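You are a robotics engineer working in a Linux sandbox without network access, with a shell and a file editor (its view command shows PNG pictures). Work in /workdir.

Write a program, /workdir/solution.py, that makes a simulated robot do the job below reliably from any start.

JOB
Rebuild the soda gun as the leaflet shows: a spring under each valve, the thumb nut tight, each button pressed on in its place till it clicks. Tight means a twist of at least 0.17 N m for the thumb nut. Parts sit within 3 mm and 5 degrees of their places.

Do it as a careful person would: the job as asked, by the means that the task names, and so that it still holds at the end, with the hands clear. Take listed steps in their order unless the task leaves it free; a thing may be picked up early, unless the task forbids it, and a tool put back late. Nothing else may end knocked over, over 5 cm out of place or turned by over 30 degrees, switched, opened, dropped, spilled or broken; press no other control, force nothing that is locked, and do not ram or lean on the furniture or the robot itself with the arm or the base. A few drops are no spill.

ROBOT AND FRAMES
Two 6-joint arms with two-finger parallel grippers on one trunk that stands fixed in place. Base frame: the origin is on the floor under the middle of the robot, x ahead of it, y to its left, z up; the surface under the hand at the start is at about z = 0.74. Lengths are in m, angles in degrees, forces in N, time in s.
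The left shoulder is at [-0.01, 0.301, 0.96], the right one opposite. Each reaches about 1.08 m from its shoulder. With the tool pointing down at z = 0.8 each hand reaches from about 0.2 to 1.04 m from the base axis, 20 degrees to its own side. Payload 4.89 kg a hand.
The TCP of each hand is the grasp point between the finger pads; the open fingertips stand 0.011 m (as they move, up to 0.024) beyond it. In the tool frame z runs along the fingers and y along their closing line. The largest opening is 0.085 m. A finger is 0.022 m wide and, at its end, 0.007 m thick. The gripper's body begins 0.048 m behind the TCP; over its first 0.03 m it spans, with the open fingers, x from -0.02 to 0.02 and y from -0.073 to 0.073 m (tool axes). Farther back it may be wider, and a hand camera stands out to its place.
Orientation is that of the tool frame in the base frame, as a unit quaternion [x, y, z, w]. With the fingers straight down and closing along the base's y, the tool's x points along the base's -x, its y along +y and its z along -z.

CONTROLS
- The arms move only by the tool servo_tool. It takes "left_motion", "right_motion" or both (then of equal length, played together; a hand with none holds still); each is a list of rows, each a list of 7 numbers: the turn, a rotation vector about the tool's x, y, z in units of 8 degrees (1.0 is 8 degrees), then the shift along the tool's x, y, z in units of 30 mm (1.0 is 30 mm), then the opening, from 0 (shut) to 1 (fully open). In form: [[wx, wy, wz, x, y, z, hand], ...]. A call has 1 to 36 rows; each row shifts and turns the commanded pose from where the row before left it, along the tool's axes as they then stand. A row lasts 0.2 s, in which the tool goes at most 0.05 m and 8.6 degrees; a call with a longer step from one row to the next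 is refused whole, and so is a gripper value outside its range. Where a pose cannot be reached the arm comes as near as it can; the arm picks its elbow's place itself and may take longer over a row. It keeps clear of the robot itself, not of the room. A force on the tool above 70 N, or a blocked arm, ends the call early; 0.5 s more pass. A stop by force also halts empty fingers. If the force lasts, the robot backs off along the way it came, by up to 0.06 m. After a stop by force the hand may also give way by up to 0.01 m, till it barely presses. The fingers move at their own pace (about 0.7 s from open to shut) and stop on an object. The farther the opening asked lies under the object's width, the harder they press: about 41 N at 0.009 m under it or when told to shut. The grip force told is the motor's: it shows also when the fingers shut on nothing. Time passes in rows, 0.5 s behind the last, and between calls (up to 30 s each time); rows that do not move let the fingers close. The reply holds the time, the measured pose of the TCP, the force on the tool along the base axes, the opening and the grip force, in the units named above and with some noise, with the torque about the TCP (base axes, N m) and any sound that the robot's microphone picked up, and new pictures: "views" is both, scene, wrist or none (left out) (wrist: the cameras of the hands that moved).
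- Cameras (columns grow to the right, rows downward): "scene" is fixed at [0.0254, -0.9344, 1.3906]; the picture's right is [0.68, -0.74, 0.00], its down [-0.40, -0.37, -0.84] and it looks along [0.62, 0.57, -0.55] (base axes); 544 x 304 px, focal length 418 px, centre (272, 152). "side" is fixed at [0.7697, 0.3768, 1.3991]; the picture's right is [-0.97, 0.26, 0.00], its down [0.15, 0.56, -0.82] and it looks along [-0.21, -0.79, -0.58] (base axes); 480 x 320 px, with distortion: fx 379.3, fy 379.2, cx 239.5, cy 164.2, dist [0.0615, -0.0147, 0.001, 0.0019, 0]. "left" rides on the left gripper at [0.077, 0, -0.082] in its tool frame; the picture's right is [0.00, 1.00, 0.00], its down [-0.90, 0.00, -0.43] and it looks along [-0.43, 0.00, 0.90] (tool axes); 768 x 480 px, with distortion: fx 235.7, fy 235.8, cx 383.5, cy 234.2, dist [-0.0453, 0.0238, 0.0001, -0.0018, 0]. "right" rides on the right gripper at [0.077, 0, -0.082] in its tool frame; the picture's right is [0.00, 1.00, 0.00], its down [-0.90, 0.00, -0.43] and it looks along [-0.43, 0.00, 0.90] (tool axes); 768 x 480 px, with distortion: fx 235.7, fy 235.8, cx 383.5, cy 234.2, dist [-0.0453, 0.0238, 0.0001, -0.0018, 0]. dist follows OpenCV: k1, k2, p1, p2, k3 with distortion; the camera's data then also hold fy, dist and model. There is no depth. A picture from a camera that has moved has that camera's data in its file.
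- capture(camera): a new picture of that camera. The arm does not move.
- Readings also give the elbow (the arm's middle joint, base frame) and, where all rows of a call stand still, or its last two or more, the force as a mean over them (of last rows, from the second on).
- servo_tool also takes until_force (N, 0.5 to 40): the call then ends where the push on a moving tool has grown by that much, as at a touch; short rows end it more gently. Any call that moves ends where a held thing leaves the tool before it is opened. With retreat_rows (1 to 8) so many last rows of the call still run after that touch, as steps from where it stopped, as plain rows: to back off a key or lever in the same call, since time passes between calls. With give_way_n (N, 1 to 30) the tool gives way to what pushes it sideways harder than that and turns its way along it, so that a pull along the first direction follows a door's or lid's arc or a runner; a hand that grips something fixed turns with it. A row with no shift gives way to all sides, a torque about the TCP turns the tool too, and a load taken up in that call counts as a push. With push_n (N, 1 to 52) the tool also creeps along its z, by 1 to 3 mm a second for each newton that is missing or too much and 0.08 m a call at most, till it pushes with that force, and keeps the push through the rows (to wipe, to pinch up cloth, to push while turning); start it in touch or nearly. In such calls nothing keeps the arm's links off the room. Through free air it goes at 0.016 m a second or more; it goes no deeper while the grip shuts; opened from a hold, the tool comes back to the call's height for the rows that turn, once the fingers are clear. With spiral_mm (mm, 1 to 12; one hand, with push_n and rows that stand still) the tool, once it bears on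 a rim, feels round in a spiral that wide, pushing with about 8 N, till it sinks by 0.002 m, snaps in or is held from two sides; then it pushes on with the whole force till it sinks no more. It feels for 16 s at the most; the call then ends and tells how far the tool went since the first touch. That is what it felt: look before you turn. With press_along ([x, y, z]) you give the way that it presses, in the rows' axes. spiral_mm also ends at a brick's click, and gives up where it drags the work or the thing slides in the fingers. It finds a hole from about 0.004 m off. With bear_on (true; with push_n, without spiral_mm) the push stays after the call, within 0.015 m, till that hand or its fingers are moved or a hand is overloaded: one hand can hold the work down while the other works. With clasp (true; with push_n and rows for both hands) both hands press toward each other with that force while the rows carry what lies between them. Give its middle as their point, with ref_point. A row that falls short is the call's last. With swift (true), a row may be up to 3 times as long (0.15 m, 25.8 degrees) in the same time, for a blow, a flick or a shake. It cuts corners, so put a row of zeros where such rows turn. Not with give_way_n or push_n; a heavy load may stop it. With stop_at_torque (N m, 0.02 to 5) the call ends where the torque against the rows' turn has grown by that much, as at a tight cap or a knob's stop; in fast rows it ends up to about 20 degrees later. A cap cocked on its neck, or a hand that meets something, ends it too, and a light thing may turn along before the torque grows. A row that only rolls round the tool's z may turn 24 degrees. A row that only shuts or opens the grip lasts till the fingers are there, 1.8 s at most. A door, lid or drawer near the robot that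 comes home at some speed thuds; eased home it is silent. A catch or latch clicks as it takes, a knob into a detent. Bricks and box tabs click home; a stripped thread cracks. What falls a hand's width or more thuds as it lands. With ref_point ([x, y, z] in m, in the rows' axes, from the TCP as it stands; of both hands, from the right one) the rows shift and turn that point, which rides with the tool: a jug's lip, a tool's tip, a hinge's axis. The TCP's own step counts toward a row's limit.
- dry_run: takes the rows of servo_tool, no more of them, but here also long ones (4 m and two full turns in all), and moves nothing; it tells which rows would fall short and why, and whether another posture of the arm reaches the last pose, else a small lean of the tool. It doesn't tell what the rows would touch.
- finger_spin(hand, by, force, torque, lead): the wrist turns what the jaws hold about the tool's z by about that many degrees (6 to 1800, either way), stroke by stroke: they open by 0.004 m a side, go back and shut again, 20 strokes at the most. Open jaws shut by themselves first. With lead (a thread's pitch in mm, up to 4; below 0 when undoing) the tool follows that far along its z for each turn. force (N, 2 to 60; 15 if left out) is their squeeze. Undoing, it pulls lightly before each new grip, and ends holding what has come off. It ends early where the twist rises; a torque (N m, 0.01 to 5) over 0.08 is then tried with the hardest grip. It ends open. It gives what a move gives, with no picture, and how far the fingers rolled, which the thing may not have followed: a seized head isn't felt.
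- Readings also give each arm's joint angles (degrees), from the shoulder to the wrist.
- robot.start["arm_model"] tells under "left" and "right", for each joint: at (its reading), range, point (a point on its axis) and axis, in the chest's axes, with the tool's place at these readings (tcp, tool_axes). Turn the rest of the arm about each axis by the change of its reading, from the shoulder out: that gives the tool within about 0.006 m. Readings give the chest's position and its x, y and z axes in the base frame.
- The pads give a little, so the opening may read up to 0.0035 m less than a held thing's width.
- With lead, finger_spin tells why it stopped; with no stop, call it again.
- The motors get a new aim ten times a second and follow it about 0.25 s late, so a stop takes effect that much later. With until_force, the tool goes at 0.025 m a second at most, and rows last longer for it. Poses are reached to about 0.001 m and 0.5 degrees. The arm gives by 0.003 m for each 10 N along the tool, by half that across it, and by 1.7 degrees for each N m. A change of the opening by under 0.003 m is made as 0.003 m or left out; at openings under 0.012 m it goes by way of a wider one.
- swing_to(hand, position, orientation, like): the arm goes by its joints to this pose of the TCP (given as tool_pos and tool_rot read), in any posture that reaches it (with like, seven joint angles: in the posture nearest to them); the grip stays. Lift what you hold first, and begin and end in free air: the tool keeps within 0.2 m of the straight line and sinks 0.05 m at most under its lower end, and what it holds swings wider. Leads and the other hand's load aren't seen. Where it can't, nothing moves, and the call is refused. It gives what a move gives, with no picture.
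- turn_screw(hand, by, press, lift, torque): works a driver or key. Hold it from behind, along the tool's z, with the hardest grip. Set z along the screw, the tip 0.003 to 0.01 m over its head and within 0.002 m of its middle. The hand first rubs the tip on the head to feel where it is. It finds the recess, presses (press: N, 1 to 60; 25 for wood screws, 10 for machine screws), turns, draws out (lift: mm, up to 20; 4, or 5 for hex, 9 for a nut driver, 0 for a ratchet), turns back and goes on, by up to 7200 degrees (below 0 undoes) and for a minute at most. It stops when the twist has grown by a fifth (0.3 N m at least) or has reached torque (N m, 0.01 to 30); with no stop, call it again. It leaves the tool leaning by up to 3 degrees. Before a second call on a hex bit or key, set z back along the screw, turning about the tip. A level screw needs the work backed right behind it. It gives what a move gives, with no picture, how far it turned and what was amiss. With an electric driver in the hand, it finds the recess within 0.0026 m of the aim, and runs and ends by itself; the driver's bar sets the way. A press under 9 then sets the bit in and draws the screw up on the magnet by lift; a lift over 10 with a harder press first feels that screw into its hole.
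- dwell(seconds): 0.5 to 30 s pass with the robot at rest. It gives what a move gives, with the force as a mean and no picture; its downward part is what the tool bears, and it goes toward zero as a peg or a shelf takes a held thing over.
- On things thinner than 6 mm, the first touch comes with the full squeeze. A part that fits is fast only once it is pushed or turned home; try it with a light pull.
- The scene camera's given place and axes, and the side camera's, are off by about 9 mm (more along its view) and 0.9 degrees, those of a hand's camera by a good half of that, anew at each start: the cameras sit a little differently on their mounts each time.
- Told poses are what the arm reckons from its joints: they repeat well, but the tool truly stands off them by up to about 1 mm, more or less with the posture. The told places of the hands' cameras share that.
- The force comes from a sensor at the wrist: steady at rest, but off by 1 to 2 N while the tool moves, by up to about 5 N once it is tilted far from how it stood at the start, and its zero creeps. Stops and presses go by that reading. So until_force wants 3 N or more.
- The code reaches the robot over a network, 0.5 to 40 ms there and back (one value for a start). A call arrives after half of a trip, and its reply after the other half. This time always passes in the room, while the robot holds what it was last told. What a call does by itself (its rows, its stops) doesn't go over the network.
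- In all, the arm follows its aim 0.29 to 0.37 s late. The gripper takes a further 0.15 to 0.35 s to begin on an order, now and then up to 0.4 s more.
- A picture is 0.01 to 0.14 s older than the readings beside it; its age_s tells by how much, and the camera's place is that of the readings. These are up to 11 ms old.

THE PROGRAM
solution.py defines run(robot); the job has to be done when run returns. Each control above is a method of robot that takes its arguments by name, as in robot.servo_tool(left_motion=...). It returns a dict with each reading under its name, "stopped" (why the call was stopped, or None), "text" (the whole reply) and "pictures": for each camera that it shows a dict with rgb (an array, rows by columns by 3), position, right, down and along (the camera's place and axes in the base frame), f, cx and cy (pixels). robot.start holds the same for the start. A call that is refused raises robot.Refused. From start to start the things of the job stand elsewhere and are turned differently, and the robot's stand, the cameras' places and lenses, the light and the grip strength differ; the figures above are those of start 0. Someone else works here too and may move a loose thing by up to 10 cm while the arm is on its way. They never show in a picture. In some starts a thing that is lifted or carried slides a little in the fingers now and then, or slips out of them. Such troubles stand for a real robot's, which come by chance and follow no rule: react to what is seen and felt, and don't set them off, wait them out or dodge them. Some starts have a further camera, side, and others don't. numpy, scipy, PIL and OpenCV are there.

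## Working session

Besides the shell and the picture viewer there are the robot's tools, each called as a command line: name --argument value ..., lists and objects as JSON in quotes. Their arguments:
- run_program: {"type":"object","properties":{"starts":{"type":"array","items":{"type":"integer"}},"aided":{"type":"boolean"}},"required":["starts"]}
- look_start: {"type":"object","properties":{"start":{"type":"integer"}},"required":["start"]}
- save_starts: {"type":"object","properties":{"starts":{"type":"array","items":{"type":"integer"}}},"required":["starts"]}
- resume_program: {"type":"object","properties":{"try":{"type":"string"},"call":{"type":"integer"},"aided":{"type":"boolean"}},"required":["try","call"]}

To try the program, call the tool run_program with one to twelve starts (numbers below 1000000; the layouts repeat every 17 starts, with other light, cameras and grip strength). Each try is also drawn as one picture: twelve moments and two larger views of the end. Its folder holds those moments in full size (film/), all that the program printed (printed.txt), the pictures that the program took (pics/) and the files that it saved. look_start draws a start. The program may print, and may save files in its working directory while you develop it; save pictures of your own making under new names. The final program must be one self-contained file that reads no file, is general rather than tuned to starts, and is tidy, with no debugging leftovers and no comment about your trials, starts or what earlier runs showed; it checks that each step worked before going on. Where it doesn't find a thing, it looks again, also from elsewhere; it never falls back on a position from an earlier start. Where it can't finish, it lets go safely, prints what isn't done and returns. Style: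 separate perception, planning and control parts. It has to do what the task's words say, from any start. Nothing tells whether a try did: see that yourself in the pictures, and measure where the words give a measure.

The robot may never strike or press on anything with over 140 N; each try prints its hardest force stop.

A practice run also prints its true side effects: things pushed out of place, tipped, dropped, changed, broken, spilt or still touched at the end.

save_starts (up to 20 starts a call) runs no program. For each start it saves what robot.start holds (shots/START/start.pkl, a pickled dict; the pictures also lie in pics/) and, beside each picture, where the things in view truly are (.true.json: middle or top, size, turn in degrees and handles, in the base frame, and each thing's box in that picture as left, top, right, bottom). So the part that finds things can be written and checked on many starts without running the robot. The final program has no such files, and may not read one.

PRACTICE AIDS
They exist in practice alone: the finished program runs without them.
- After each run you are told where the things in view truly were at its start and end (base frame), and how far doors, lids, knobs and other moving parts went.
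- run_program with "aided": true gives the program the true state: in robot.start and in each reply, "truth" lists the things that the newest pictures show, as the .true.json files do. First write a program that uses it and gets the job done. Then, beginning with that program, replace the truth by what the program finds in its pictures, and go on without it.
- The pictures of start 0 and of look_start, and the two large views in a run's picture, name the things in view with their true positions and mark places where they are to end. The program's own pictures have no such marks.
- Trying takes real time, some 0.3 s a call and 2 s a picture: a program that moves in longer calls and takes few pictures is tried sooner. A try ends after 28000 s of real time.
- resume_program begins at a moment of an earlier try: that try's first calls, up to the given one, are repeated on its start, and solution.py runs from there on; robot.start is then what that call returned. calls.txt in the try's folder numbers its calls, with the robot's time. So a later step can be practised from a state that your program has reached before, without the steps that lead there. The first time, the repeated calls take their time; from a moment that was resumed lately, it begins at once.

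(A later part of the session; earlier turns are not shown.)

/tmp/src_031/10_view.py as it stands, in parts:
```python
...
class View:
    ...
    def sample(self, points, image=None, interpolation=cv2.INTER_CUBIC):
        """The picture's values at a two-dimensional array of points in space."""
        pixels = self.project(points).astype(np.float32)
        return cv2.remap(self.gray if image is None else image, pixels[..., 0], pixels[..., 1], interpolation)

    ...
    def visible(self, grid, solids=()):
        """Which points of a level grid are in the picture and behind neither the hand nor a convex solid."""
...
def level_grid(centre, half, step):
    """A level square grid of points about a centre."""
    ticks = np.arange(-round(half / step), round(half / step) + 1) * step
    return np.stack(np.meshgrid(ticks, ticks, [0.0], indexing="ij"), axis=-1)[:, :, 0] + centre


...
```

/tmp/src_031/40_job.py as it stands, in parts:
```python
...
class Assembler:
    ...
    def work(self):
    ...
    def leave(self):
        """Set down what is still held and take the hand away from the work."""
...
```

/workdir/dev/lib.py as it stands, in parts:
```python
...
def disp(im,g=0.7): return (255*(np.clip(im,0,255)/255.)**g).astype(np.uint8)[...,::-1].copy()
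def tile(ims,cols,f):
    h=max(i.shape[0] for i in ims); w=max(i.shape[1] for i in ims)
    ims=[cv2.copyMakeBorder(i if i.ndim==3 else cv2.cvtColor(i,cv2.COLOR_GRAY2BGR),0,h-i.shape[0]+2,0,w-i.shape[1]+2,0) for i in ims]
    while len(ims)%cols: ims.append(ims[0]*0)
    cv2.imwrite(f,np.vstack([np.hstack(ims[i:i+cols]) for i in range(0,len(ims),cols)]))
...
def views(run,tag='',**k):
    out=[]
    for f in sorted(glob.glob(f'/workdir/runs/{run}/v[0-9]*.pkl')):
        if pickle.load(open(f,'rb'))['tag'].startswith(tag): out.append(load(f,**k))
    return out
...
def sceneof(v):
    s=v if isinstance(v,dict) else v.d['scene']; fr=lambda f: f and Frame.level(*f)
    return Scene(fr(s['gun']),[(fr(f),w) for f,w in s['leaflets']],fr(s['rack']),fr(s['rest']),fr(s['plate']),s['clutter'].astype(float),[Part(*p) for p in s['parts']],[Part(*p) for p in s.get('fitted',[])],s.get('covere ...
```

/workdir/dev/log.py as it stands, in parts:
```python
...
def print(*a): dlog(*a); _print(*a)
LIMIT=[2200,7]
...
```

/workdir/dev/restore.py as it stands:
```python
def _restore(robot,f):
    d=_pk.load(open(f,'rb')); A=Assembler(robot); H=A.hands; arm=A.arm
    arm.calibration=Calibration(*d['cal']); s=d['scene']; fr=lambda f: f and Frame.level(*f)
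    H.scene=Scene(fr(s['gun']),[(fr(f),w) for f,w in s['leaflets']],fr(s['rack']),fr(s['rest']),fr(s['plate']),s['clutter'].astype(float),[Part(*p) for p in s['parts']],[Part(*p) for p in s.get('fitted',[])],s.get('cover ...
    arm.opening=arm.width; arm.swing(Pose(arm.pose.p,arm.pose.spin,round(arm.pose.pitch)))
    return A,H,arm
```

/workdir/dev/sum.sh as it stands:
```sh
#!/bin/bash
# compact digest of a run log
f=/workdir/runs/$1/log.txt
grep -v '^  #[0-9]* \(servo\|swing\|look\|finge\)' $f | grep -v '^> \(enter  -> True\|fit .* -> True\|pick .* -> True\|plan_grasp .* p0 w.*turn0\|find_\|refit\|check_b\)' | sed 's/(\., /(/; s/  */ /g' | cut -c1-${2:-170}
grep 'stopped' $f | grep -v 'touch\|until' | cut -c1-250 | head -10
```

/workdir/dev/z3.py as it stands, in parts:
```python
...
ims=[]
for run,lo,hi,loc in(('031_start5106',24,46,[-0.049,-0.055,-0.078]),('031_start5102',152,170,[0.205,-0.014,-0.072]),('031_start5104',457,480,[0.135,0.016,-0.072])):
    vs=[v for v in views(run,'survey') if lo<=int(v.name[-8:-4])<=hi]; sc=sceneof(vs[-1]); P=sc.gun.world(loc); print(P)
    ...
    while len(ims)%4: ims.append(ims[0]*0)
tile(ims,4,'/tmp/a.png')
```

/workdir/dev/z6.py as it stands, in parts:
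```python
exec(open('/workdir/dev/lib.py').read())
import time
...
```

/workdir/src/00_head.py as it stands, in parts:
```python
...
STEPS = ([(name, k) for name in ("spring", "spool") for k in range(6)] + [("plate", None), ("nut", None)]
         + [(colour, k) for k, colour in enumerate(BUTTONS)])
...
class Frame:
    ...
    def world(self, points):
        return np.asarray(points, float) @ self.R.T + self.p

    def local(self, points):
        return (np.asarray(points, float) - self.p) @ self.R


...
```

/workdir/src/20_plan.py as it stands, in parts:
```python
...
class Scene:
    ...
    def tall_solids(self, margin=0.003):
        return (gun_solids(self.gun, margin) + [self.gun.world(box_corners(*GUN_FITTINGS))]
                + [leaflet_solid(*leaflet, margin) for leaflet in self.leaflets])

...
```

```bash
cd /workdir && cat dev/restore.py dev/mk.sh dev/s2.sh; tail -n 30 dev/x6.py; sed -n 100,235p runs/031_start5102/log.txt | cut -c1-200 | grep -v "look\b" | grep -v "captu"
```

```text
def _restore(robot,f):
    d=_pk.load(open(f,'rb')); A=Assembler(robot); H=A.hands; arm=A.arm
    arm.calibration=Calibration(*d['cal']); s=d['scene']; fr=lambda f: f and Frame.level(*f)
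    H.scene=Scene(fr(s['gun']),[(fr(f),w) for f,w in s['leaflets']],fr(s['rack']),fr(s['rest']),fr(s['plate']),s['clutter'].astype(float),[Part(*p) for p in s['parts']],[Part(*p) for p in s.get('fitted',[])],s.get('covered',False))
    arm.opening=arm.width; arm.swing(Pose(arm.pose.p,arm.pose.spin,round(arm.pose.pitch)))
    return A,H,arm
#!/bin/bash
cd /workdir; cat src/[0-9]*.py dev/log.py "$@" > solution.py; python3 -m py_compile solution.py
#!/bin/bash
for r in /workdir/runs/$1*; do r=$(basename $r); L=/workdir/runs/$r/log.txt; echo == $r; dev/sum.sh $r 150 | grep -v "^> inspect.*-> [a-z]*\[[-0-9. ]*\] 0\.[5-9]" | grep -v 'bore_signs\|calibrate\|fetch_plate.*True\|plan_plate_grasp -> G\|finge\|^> touch\|press_button.*True' | head -${2:-50}; grep bore_signs $L | sed 's/.*(\(....\)[0-9]*, \(....\).*/\1,\2/' | tr '\n' ' '; echo; echo touch $(grep '^> touch' $L | awk '{print $4}'); echo $(grep -o "^  #[0-9]* [a-z0-9]* .*'heard': '[^']*'" $L | sed "s/^  #\([0-9]*\) \([a-z0-9]*\).*'heard': '\([^']*\)'/\1:\3/") nut $(grep finge $L | sed 's/.*torque.: \([0-9.]*\).*{\(.......\).*rolled.: \([0-9]*\).*/\1\2\3/'); grep -v ^EXC /workdir/runs/$r/printed.txt | tail -5; done
def _run(robot):
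    LIMIT[:]=[3000,12]
    d=_pk.load(open('/workdir/runs/028_start5102/v0297.pkl','rb'))
    A=Assembler(robot); H=A.hands; arm=A.arm
    arm.calibration=Calibration(*d['cal']); s=d['scene']; fr=lambda f: f and Frame.level(*f)
    H.scene=Scene(fr(s['gun']),[(fr(f),w) for f,w in s['leaflets']],fr(s['rack']),fr(s['rest']),fr(s['plate']),s['clutter'].astype(float),[Part(*p) for p in s['parts']],[Part(*p) for p in s.get('fitted',[])],s.get('covered',False))
    arm.opening=0.0; arm.holding=True
    def truth(tag):
        arm.look(); t=robot.truth or []
        print(tag,arm.position,[(x['name'][:6],x['centre'],x.get('tilt'),x.get('foot_top_z')) for x in t if x['name'].startswith('orange') or 'spool' in x['name'] and abs(x['centre'][0]-0.726)<0.004 and abs(x['centre'][1]+0.195)<0.004])
    truth('hover')
    arm.swing(Pose(arm.pose.p,round(arm.pose.spin/90)*90+0.07)); print('spin',arm.pose.spin)
    base=np.array([*A.gun.world(BORES[3])[:2],0.878])
    for dx,dy in [(0,0),(0,-1),(0,-2),(0,-3),(0,-4),(0,-5),(0,1),(0,2),(0,3),(0,4),(1,0),(2,0),(3,0),(-1,0),(-2,0),(-3,0),(1.5,-2),(-1.5,-2),(1.5,2),(-1.5,2)]:
        p=Pose(base+[dx/1000,dy/1000,0],arm.pose.spin); arm.follow([p])
        arm.probe(p.moved(-UP*0.0105),slow=0.0105); print(dx,dy,arm.position,arm.reading['right_wrist_force'],bool(arm.stopped),arm.reading.get('heard'))
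        arm.rise_to(0.878)
    arm.rise_to(0.891); truth('end')
  #83 servo25  t191.0 p[0.4609, -0.008, 0.8113] F[0.2, 0.1, -0.7] w0.0236 f0 
  #84 servo8 {'until_force': 4.0} t193.2 p[0.4609, -0.008, 0.7718] F[-0.1, 0.0, -0.1] w0.0236 f0 
  #85 servo1  t194.4 p[0.4609, -0.008, 0.7718] F[-0.2, 0.0, 0.0] w0.0121 f27 
  #86 servo4  t195.8 p[0.4609, -0.008, 0.8116] F[-0.2, -0.3, -0.7] w0.0121 f27 
> pick (., spring[ 0.4613 -0.0081  0.748 ] 0.53) -> True 0.1s
  #87 servo13  t199.1 p[0.7549, -0.167, 0.8898] F[-0.4, 0.2, -0.3] w0.0121 f26 
  #89 servo12 {'until_force': 4.0} t202.2 p[0.7546, -0.1666, 0.8498] F[0.4, 0.3, -0.2] w0.0121 f27 
> enter  -> True 0.2s
  #90 servo1  t203.4 p[0.7547, -0.1666, 0.8498] F[0.4, 0.1, -0.2] w0.0209 f0 
  #91 servo5  t205.0 p[0.7543, -0.1667, 0.9007] F[0.2, -0.3, -0.1] w0.0209 f0 
> fit (., spring, 1) -> True 4.7s
  #92 servo10  t207.8 p[0.618, -0.2452, 0.802] F[-0.1, -0.1, -0.1] w0.0236 f0 
> inspect (., spring[ 0.6564 -0.1793  0.748 ] 0.59) -> spring[ 0.6569 -0.1793  0.748 ] 0.68 1.4s
> plan_grasp  -> Grasp([ 0.6569 -0.1793  0.7711] s-10 p0 w0.012 turn0) 0.4s
  #94 servo16  t213.4 p[0.6564, -0.1786, 0.8111] F[0.0, -0.3, 0.2] w0.0236 f0 
  #95 servo8 {'until_force': 4.0} t215.6 p[0.6569, -0.1787, 0.7714] F[0.0, 0.0, -0.3] w0.0236 f0 
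  #96 servo1  t217.0 p[0.6569, -0.1787, 0.7715] F[0.3, -0.2, -0.1] w0.0121 f27 
  #97 servo4  t218.4 p[0.657, -0.1787, 0.8119] F[0.2, 0.0, -0.7] w0.0121 f27 
> pick (., spring[ 0.6569 -0.1793  0.748 ] 0.68) -> True 0.5s
  #98 servo16  t222.5 p[0.7546, -0.1406, 0.8905] F[-0.1, -0.6, -0.4] w0.0121 f26 
  #100 servo12 {'until_force': 4.0} t225.3 p[0.7549, -0.1408, 0.8561] F[0.1, -0.6, -0.9] w0.0121 f27 {'stopped': "stopped in row 11 (right hand): the force on the tool changed by as much as was asked;
  #101 servo3 {'push_n': 4, 'spiral_mm': 5} t243.3 p[0.7541, -0.1402, 0.8498] F[1.7, -4.4, 2.7] w0.0115 f27 {'the right tool went since the first touch': [-0.0005, 0.0008, 0.0001]}
> enter  -> True 0.4s
  #102 servo2  t245.3 p[0.7532, -0.1381, 0.8496] F[0.1, -0.4, 2.0] w0.0203 f0 
  #103 servo5  t247.0 p[0.7532, -0.1382, 0.8982] F[0.1, 0.2, -1.0] w0.0209 f0 
> fit (., spring, 2) -> True 2.3s
  #104 servo16  t250.9 p[0.7155, -0.5583, 0.7972] F[0.3, -0.1, 0.0] w0.0236 f0 
  #105 swing  t251.7 p[0.7138, -0.5602, 0.8016] F[0.0, 0.2, -0.4] w0.0236 f0 
> inspect (., spring[ 0.7132 -0.4836  0.748 ] 0.55) -> spring[ 0.7133 -0.4827  0.748 ] 0.69 1.2s
> plan_grasp  -> Grasp([ 0.7133 -0.4827  0.7711] s-90 p0 w0.012 turn0) 0.0s
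  #107 servo4  t254.3 p[0.7131, -0.4821, 0.8109] F[0.3, -0.8, 0.0] w0.0236 f0 
  #108 servo8 {'until_force': 4.0} t256.5 p[0.7129, -0.4821, 0.7712] F[0.4, -0.2, 0.2] w0.0236 f0 
  #109 servo1  t257.7 p[0.7129, -0.4821, 0.7713] F[0.6, -0.3, 0.5] w0.0121 f27 
  #110 servo4  t259.1 p[0.7131, -0.4825, 0.8108] F[0.2, -0.2, -0.4] w0.0121 f26 
> pick (., spring[ 0.7133 -0.4827  0.748 ] 0.69) -> True 0.1s
  #111 servo14  t261.6 p[0.7212, -0.3089, 0.8806] F[0.5, 0.4, -0.1] w0.0000 f22 {'stopped': 'stopped in row 9 (right hand): the held thing left the tool; the commanded pose is now the measured one', '
EXC enter Setback the held thing has left the fingers
EXC fit Setback the held thing has left the fingers
  #112 servo3  t262.8 p[0.7216, -0.309, 0.9004] F[0.5, 0.1, -0.1] w0.0000 f22 
  #113 servo2  t263.9 p[0.7211, -0.309, 0.9202] F[0.1, -0.1, -0.8] w0.0000 f22 
  #114 servo5  t265.5 p[0.7408, -0.2352, 0.8768] F[0.0, -0.4, 0.0] w0.0583 f0 
  #115 swing  t266.3 p[0.7408, -0.2353, 0.8768] F[0.1, -0.2, 0.2] w0.0583 f0 
> bore_signs  -> (1.246669, 0.44186205) 0.0s
> bore_signs  -> (0.52563006, 0.36076778) 0.0s
> bore_signs  -> (0.8872238, 0.19170277) 0.0s
> bore_signs  -> (0.053940013, 0.05526108) 0.0s
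> bore_signs  -> (0.03347135, 0.03888771) 0.0s
> bore_signs  -> (0.033961877, 0.02821951) 0.0s
> check_bores  -> None 0.1s
  #117 servo1  t267.2 p[0.7408, -0.2353, 0.8768] F[-0.1, -0.5, 0.2] w0.0583 f0 
  #119 servo10  t270.0 p[0.7229, -0.1947, 0.9152] F[1.3, -1.1, -1.2] w0.0583 f0 
  #121 servo14  t273.5 p[0.7579, -0.1944, 0.9159] F[0.2, 0.8, -2.1] w0.0583 f0 
  #123 servo14  t277.1 p[0.7574, -0.1599, 0.9156] F[-1.2, 2.0, 1.2] w0.0583 f0 
  #125 servo14  t280.7 p[0.7224, -0.1603, 0.9157] F[-0.3, -0.4, 1.8] w0.0583 f0 
> spot_on_gun  -> None 2.5s
> search_gun (., spring) -> None 3.2s
  #127 servo33  t290.6 p[0.6886, -0.6903, 0.8255] F[0.2, 0.0, -0.3] w0.0245 f0 
> inspect (., spring[ 0.6882 -0.6134  0.746 ] axis[0.45 0.89 0.  ] 0.59) -> spring[ 0.6854 -0.6141  0.748 ] 0.75 1.1s
> plan_grasp  -> Grasp([ 0.6854 -0.6141  0.7711] s-90 p0 w0.012 turn0) 0.0s
  #129 servo4  t293.1 p[0.6861, -0.6139, 0.8121] F[0.1, -0.3, -0.1] w0.0245 f0 
  #130 servo8 {'until_force': 4.0} t295.3 p[0.6855, -0.614, 0.7719] F[-0.1, 0.1, 0.1] w0.0245 f0 
  #131 servo1  t296.5 p[0.6854, -0.614, 0.7719] F[0.4, 0.3, 0.2] w0.0115 f27 
  #132 servo4  t297.9 p[0.6863, -0.6141, 0.8124] F[0.0, -0.5, -0.7] w0.0115 f27 
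> pick (., spring[ 0.6854 -0.6141  0.748 ] 0.75) -> True 0.1s
  #133 servo17  t302.2 p[0.7268, -0.1922, 0.8905] F[0.3, -0.5, -0.2] w0.0115 f27 
  #135 servo12 {'until_force': 4.0} t305.3 p[0.7268, -0.1928, 0.8505] F[0.3, 0.3, 0.1] w0.0115 f27 
> enter  -> True 0.4s
  #136 servo1  t306.7 p[0.7268, -0.1928, 0.8505] F[0.0, 0.4, 0.3] w0.0209 f0 
  #137 servo5  t308.3 p[0.7264, -0.1927, 0.9012] F[0.3, 0.2, -0.6] w0.0209 f0 
> fit (., spring, 3) -> True 1.6s
  #138 servo28  t314.6 p[0.8575, 0.0114, 0.8027] F[0.5, -0.1, 0.2] w0.0236 f0 
  #139 swing  t315.4 p[0.8586, 0.0111, 0.8016] F[0.4, 0.7, -0.6] w0.0236 f0 
> inspect (., spring[ 0.8588 -0.0661  0.748 ] 0.49) -> spring[ 0.8607 -0.0672  0.748 ] 0.74 0.8s
> plan_grasp  -> Grasp([ 0.8607 -0.0672  0.7711] s-90 p0 w0.012 turn0) 0.0s
  #141 servo25  t321.8 p[0.8601, -0.0676, 0.8108] F[-0.4, 0.0, -0.4] w0.0236 f0 
  #142 servo8 {'until_force': 4.0} t324.0 p[0.8603, -0.067, 0.7705] F[0.2, -0.3, -0.1] w0.0236 f0 
  #143 servo1  t325.4 p[0.8603, -0.0671, 0.7703] F[0.3, 0.1, -0.1] w0.0121 f27 
  #144 servo4  t326.8 p[0.8604, -0.0671, 0.8105] F[-0.1, 0.0, -0.9] w0.0121 f27 
> pick (., spring[ 0.8607 -0.0672  0.748 ] 0.74) -> True 0.1s
  #145 servo9  t329.2 p[0.726, -0.1672, 0.8896] F[0.6, 0.5, -0.5] w0.0121 f27 
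  #147 servo12 {'until_force': 4.0} t332.3 p[0.7265, -0.167, 0.8498] F[0.7, -0.5, 0.7] w0.0121 f26 
> enter  -> True 0.1s
  #148 servo1  t333.5 p[0.7267, -0.167, 0.8496] F[1.9, 0.0, 2.3] w0.0203 f0 
  #149 servo5  t335.1 p[0.7264, -0.1672, 0.9002] F[0.2, 0.1, -0.9] w0.0209 f0 
> fit (., spring, 4) -> True 1.0s
  #150 servo3  t336.9 p[0.7265, -0.1672, 0.9147] F[0.3, 0.2, -0.6] w0.0851 f0 
  #151 servo8  t339.2 p[0.8154, 0.0428, 0.9144] F[0.4, -0.2, -0.2] w0.0851 f0 
  #153 servo7  t341.3 p[0.8154, -0.1271, 0.9151] F[0.1, -0.1, 0.0] w0.0851 f0 
  #155 servo7  t343.5 p[0.8158, -0.2975, 0.9145] F[0.5, 0.5, -0.5] w0.0851 f0 
  #157 servo7  t345.6 p[0.8155, -0.4675, 0.9144] F[0.6, -0.1, -0.3] w0.0851 f0 
  #159 servo7  t347.7 p[0.8152, -0.6373, 0.9148] F[0.3, 0.1, -0.2] w0.0851 f0 
  #161 servo7  t349.8 p[0.6303, -0.6373, 0.9142] F[0.3, -0.3, -0.5] w0.0851 f0 
  #163 servo7  t351.9 p[0.6308, -0.4668, 0.9149] F[-0.1, 0.0, -0.1] w0.0851 f0 
  #165 servo7  t354.1 p[0.6303, -0.297, 0.9146] F[0.5, -0.1, -0.6] w0.0851 f0 
  #167 servo7  t356.2 p[0.63, -0.1269, 0.9145] F[-0.2, 0.2, -0.5] w0.0851 f0 
  #169 servo7  t358.3 p[0.6304, 0.0431, 0.9149] F[0.1, -0.1, -0.2] w0.0851 f0 
  #171 servo8  t360.6 p[0.4106, 0.0428, 0.9146] F[0.6, 0.4, -0.1] w0.0851 f0 
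  #173 servo7  t362.7 p[0.4101, -0.1275, 0.9144] F[-0.1, 0.3, -0.1] w0.0851 f0 
  #175 servo7  t364.9 p[0.41, -0.2973, 0.9146] F[0.3, 0.7, -0.1] w0.0851 f0 
  #177 servo7  t367.0 p[0.4102, -0.4672, 0.9148] F[0.5, 0.2, -0.3] w0.0851 f0 
  #179 servo7  t369.1 p[0.4099, -0.6375, 0.9145] F[0.2, 0.5, 0.2] w0.0851 f0 
> survey (.) -> None 18.8s
  #181 servo23  t392.0 p[0.8297, -0.1464, 0.8048] F[0.3, 0.4, -0.1] w0.0245 f0 
  #183 servo25  t398.6 p[0.7918, -0.1039, 0.8488] F[0.9, -1.1, -0.6] w0.0245 f0 
  #185 servo13  t402.0 p[0.7729, -0.1227, 0.8629] F[1.2, -0.1, -2.9] w0.0245 f0 
```

```bash
cd /workdir && sed -n 148,152p runs/031_start5102/calls.txt | cut -c1-150; cat > dev/x7.py <<'E'
def _run(robot):
    LIMIT[:]=[900,5]
    A,H,arm=_restore(robot,'/workdir/runs/031_start5102/v0146.pkl')
    H.first_seen=list(H.scene.parts); H.surveys=1; A.todo=list(STEPS[5:6]); H.explore=lambda: None
    try: A.work()
    except Unfinished as e: print('unfinished',e)
    print(A.todo); A.leave()
E
dev/mk.sh dev/restore.py dev/x7.py
```

```text
148 333.5 s servo_tool
149 335.1 s servo_tool
150 336.9 s servo_tool
151 339.2 s servo_tool
152 339.2 s capture
```

resume_program --try "031_start5102" --call 149

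```text
start 5102: the program ran to its end; ended at 511 s after 76 calls; force stops 0; side effects: none; picture: runs/032_start5102/film.png
truly, at the start (base frame, m): valve spring middle [0.86, -0.068, 0.748], turned 126.0 degrees; valve spool middle [0.604, 0.0, 0.754], turned -68.0 degrees; valve spring middle [0.454, -0.175, 0.748], turned -74.0 degrees; valve spring middle [0.656, -0.181, 0.748], turned -153.0 degrees; valve spool middle [0.645, -0.454, 0.754], turned -165.0 degrees; valve spring middle [0.932, -0.071, 0.748], turned -63.0 degrees; valve spool middle [0.68, -0.237, 0.754], turned 129.0 degrees; valve spring middle [0.684, -0.615, 0.748], turned 81.0 degrees; valve spool middle [0.402, -0.105, 0.754], turned -165.0 degrees; valve spring middle [0.713, -0.484, 0.748], turned 32.0 degrees; valve spool middle [0.65, -0.515, 0.754], turned 15.0 degrees; button plate middle [0.729, -0.057, 0.756], turned 4.0 degrees; thumb nut middle [0.513, -0.248, 0.748], turned -5.0 degrees; white push button middle [0.568, -0.419, 0.747], turned 127.0 degrees; yellow push button middle [0.585, -0.501, 0.747], turned -91.0 degrees; red push button middle [0.402, -0.337, 0.747], turned -25.0 degrees
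truly, at the end (base frame, m): valve spring middle [0.727, -0.169, 0.805], turned 137.0 degrees; valve spool middle [0.604, 0.0, 0.754], turned -68.0 degrees; valve spring middle [0.754, -0.194, 0.805], turned -80.0 degrees; valve spring middle [0.753, -0.142, 0.805], turned 134.0 degrees; valve spool middle [0.645, -0.454, 0.754], turned -165.0 degrees; valve spring middle [0.754, -0.168, 0.805], turned -72.0 degrees; valve spool middle [0.68, -0.237, 0.754], turned 129.0 degrees; valve spring middle [0.726, -0.194, 0.805], turned 67.0 degrees; valve spool middle [0.402, -0.105, 0.754], turned -165.0 degrees; valve spring middle [0.726, -0.142, 0.805], turned 78.0 degrees; valve spool middle [0.65, -0.515, 0.754], turned 15.0 degrees; button plate middle [0.729, -0.057, 0.756], turned 4.0 degrees; thumb nut middle [0.513, -0.248, 0.748], turned -5.0 degrees; white push button middle [0.568, -0.419, 0.747], turned 127.0 degrees; yellow push button middle [0.585, -0.501, 0.747], turned -91.0 degrees; red push button middle [0.402, -0.337, 0.747], turned -25.0 degrees
[]
```

```bash
cd /workdir; grep -v "look\b\|captu\|swing" runs/032_start5102/log.txt | cut -c1-190 | tail -48
```

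```text
  #35 servo25  t409.0 p[0.7491, -0.3925, 0.862] F[0.1, -0.6, 1.3] w0.0245 f0 
  #37 servo25  t415.0 p[0.7284, -0.3813, 0.8704] F[0.7, 0.7, -0.8] w0.0245 f0 
  #39 servo7  t417.2 p[0.7286, -0.3753, 0.8627] F[-0.5, 1.7, 0.0] w0.0245 f0 
  #41 servo14  t420.8 p[0.7195, -0.3669, 0.8631] F[-1.2, 1.5, 1.9] w0.0245 f0 
> inspect (., spring[ 0.7237 -0.374   0.753 ] 0.56) -> spring[ 0.7201 -0.3748  0.753 ] 0.54 4.2s
> plan_grasp  -> Grasp([ 0.7138 -0.3801  0.7751] s-140 p30 w0.012 turn0) 4.3s
  #43 servo36  t435.5 p[0.6903, -0.3994, 0.8395] F[-0.8, 1.6, 1.1] w0.0245 f0 
  #44 servo2  t436.5 p[0.6904, -0.3994, 0.8395] F[-0.8, 1.7, 1.0] w0.0245 f0 
  #45 servo15 {'until_force': 4.0} t440.1 p[0.7134, -0.3799, 0.7757] F[-1.0, 1.5, 1.1] w0.0245 f0 
  #46 servo1  t441.3 p[0.7134, -0.38, 0.7755] F[-1.0, 1.4, 1.2] w0.0121 f27 
  #47 servo7  t443.3 p[0.6901, -0.3989, 0.8388] F[-0.5, 2.0, 0.7] w0.0121 f27 
> pick (., spring[ 0.7201 -0.3748  0.753 ] 0.54) -> True 4.7s
  #48 servo17  t447.5 p[0.4553, -0.0138, 0.7998] F[-1.3, 1.7, 1.3] w0.0115 f27 
  #49 servo9 {'until_force': 4.0} t450.1 p[0.4555, -0.0141, 0.7694] F[-1.1, 1.6, 1.6] w0.0115 f27 {'stopped': "stopped in row 9 (right hand): the force on the tool changed by as much as was 
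  #50 servo2  t451.5 p[0.4555, -0.0141, 0.7694] F[-1.1, 1.7, 1.4] w0.0236 f0 
  #51 servo4  t452.9 p[0.447, -0.0254, 0.8056] F[-1.1, 1.3, 1.0] w0.0236 f0 
> put_away (.) -> None 0.2s
  #52 servo8  t455.2 p[0.461, -0.0843, 0.8015] F[0.3, 0.6, -0.3] w0.0236 f0 
  #55 servo36  t464.6 p[0.4461, -0.0077, 0.8007] F[0.3, -1.0, 0.1] w0.0236 f0 
  #57 servo36  t472.6 p[0.4598, -0.0215, 0.8008] F[0.7, 0.4, -1.2] w0.0236 f0 
  #59 servo14  t476.1 p[0.4733, -0.0078, 0.8012] F[-0.4, 1.5, -0.4] w0.0236 f0 
  #61 servo14  t479.7 p[0.4598, 0.0058, 0.8006] F[-0.1, 0.6, 1.4] w0.0236 f0 
> inspect (., spring[ 0.4606 -0.0073  0.748 ] 0.54) -> spring[ 0.4602 -0.0077  0.748 ] 0.56 5.0s
> plan_grasp  -> Grasp([ 0.4602 -0.0077  0.7711] s-90 p0 w0.012 turn0) 0.0s
  #63 servo25  t489.1 p[0.4602, -0.0075, 0.8112] F[0.2, 0.3, -0.4] w0.0236 f0 
  #64 servo8 {'until_force': 4.0} t491.3 p[0.4597, -0.0074, 0.7707] F[0.3, 0.1, -0.1] w0.0236 f0 
  #65 servo1  t492.6 p[0.4597, -0.0074, 0.7707] F[0.3, 0.1, 0.3] w0.0115 f27 
  #66 servo4  t493.9 p[0.4594, -0.0076, 0.8107] F[0.3, 0.1, -0.1] w0.0115 f27 
> pick (., spring[ 0.4602 -0.0077  0.748 ] 0.56) -> True 0.2s
  #67 servo12  t497.0 p[0.7264, -0.141, 0.8896] F[-0.3, 0.5, -0.2] w0.0115 f27 
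  #69 servo12 {'until_force': 4.0} t500.1 p[0.7263, -0.1409, 0.8498] F[0.2, 0.1, 0.8] w0.0115 f27 
> enter  -> True 0.1s
  #70 servo1  t501.3 p[0.7263, -0.141, 0.8498] F[0.0, -0.1, 0.1] w0.0209 f0 
  #71 servo5  t502.9 p[0.7267, -0.1411, 0.9002] F[0.0, 0.3, -1.0] w0.0209 f0 
> fit (., spring, 5) -> True 44.8s
  #72 servo5  t504.6 p[0.7409, -0.2346, 0.877] F[-0.1, 1.0, 0.1] w0.0589 f0 
> bore_signs  -> (1.8589512, 0.40096346) 0.0s
> bore_signs  -> (0.77185863, 0.3965747) 0.0s
> bore_signs  -> (0.8841974, 0.19729805) 0.0s
> bore_signs  -> (0.45950612, 0.19802323) 0.0s
> bore_signs  -> (0.32587832, 0.14355086) 0.0s
> bore_signs  -> (0.43437576, 0.09935956) 0.0s
> check_bores  -> None 0.1s
[]
  #74 servo1  t505.9 p[0.7408, -0.2345, 0.8771] F[0.2, 1.1, 0.1] w0.0677 f0 
  #75 servo3  t507.1 p[0.7405, -0.2347, 0.9099] F[0.0, 0.3, -0.1] w0.0677 f0 
  #76 servo14  t510.5 p[0.5409, -0.1674, 0.9998] F[0.1, 0.2, -0.1] w0.0677 f0 
END calls 76 clock 510 real 332 cpu 46
```

```bash
cd /workdir && cat > dev/z7.py <<'E'
exec(open('/workdir/dev/lib.py').read())
ims=[]
for run in ['031_start5100','031_start5104','031_start5106','031_start5109']:
    vs=[v for v in views(run) if v.d['scene'] and v.d['scene']['covered']]; sc=sceneof(vs[0]); R=sc.rest; P=R.world([0.0145,0,-0.005]); print(R.p,R.yaw)
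    vs=[v for v in vs if v.visible(level_grid(P,0.03,0.01),sc.tall_solids()).mean()>0.9]
    vs.sort(key=lambda v:np.linalg.norm(v.camera.p-P))
    for v in (vs[0],vs[len(vs)//4],vs[len(vs)//2]):
        X,Y=np.meshgrid(np.arange(-0.07,0.1,0.0003),np.arange(0.05,-0.05,-0.0003))
        im=disp(v.sample(R.world(np.dstack([X,Y,0*X-0.005])),v.rgb),0.6)
        f=lambda x,y:(int((x+0.07)/0.0003),int((0.05-y)/0.0003))
        cv2.rectangle(im,f(-0.039,0.024),f(0.068,-0.024),(0,255,0))
        cv2.putText(im,str((R.local(v.camera.p)*1000).round()),(5,15),0,0.5,(0,255,255)); ims.append(im)
tile(ims,3,'/tmp/a.png')
E
python3 dev/z7.py
```

```text
[ 0.7033 -0.1112  0.7585] 4.67929972722964
[ 0.757  -0.0082  0.758 ] -4.243793774273158
[ 0.8205 -0.0791  0.7585] 4.658440857397168
[ 0.7081 -0.1487  0.7586] 25.752265118632195
```

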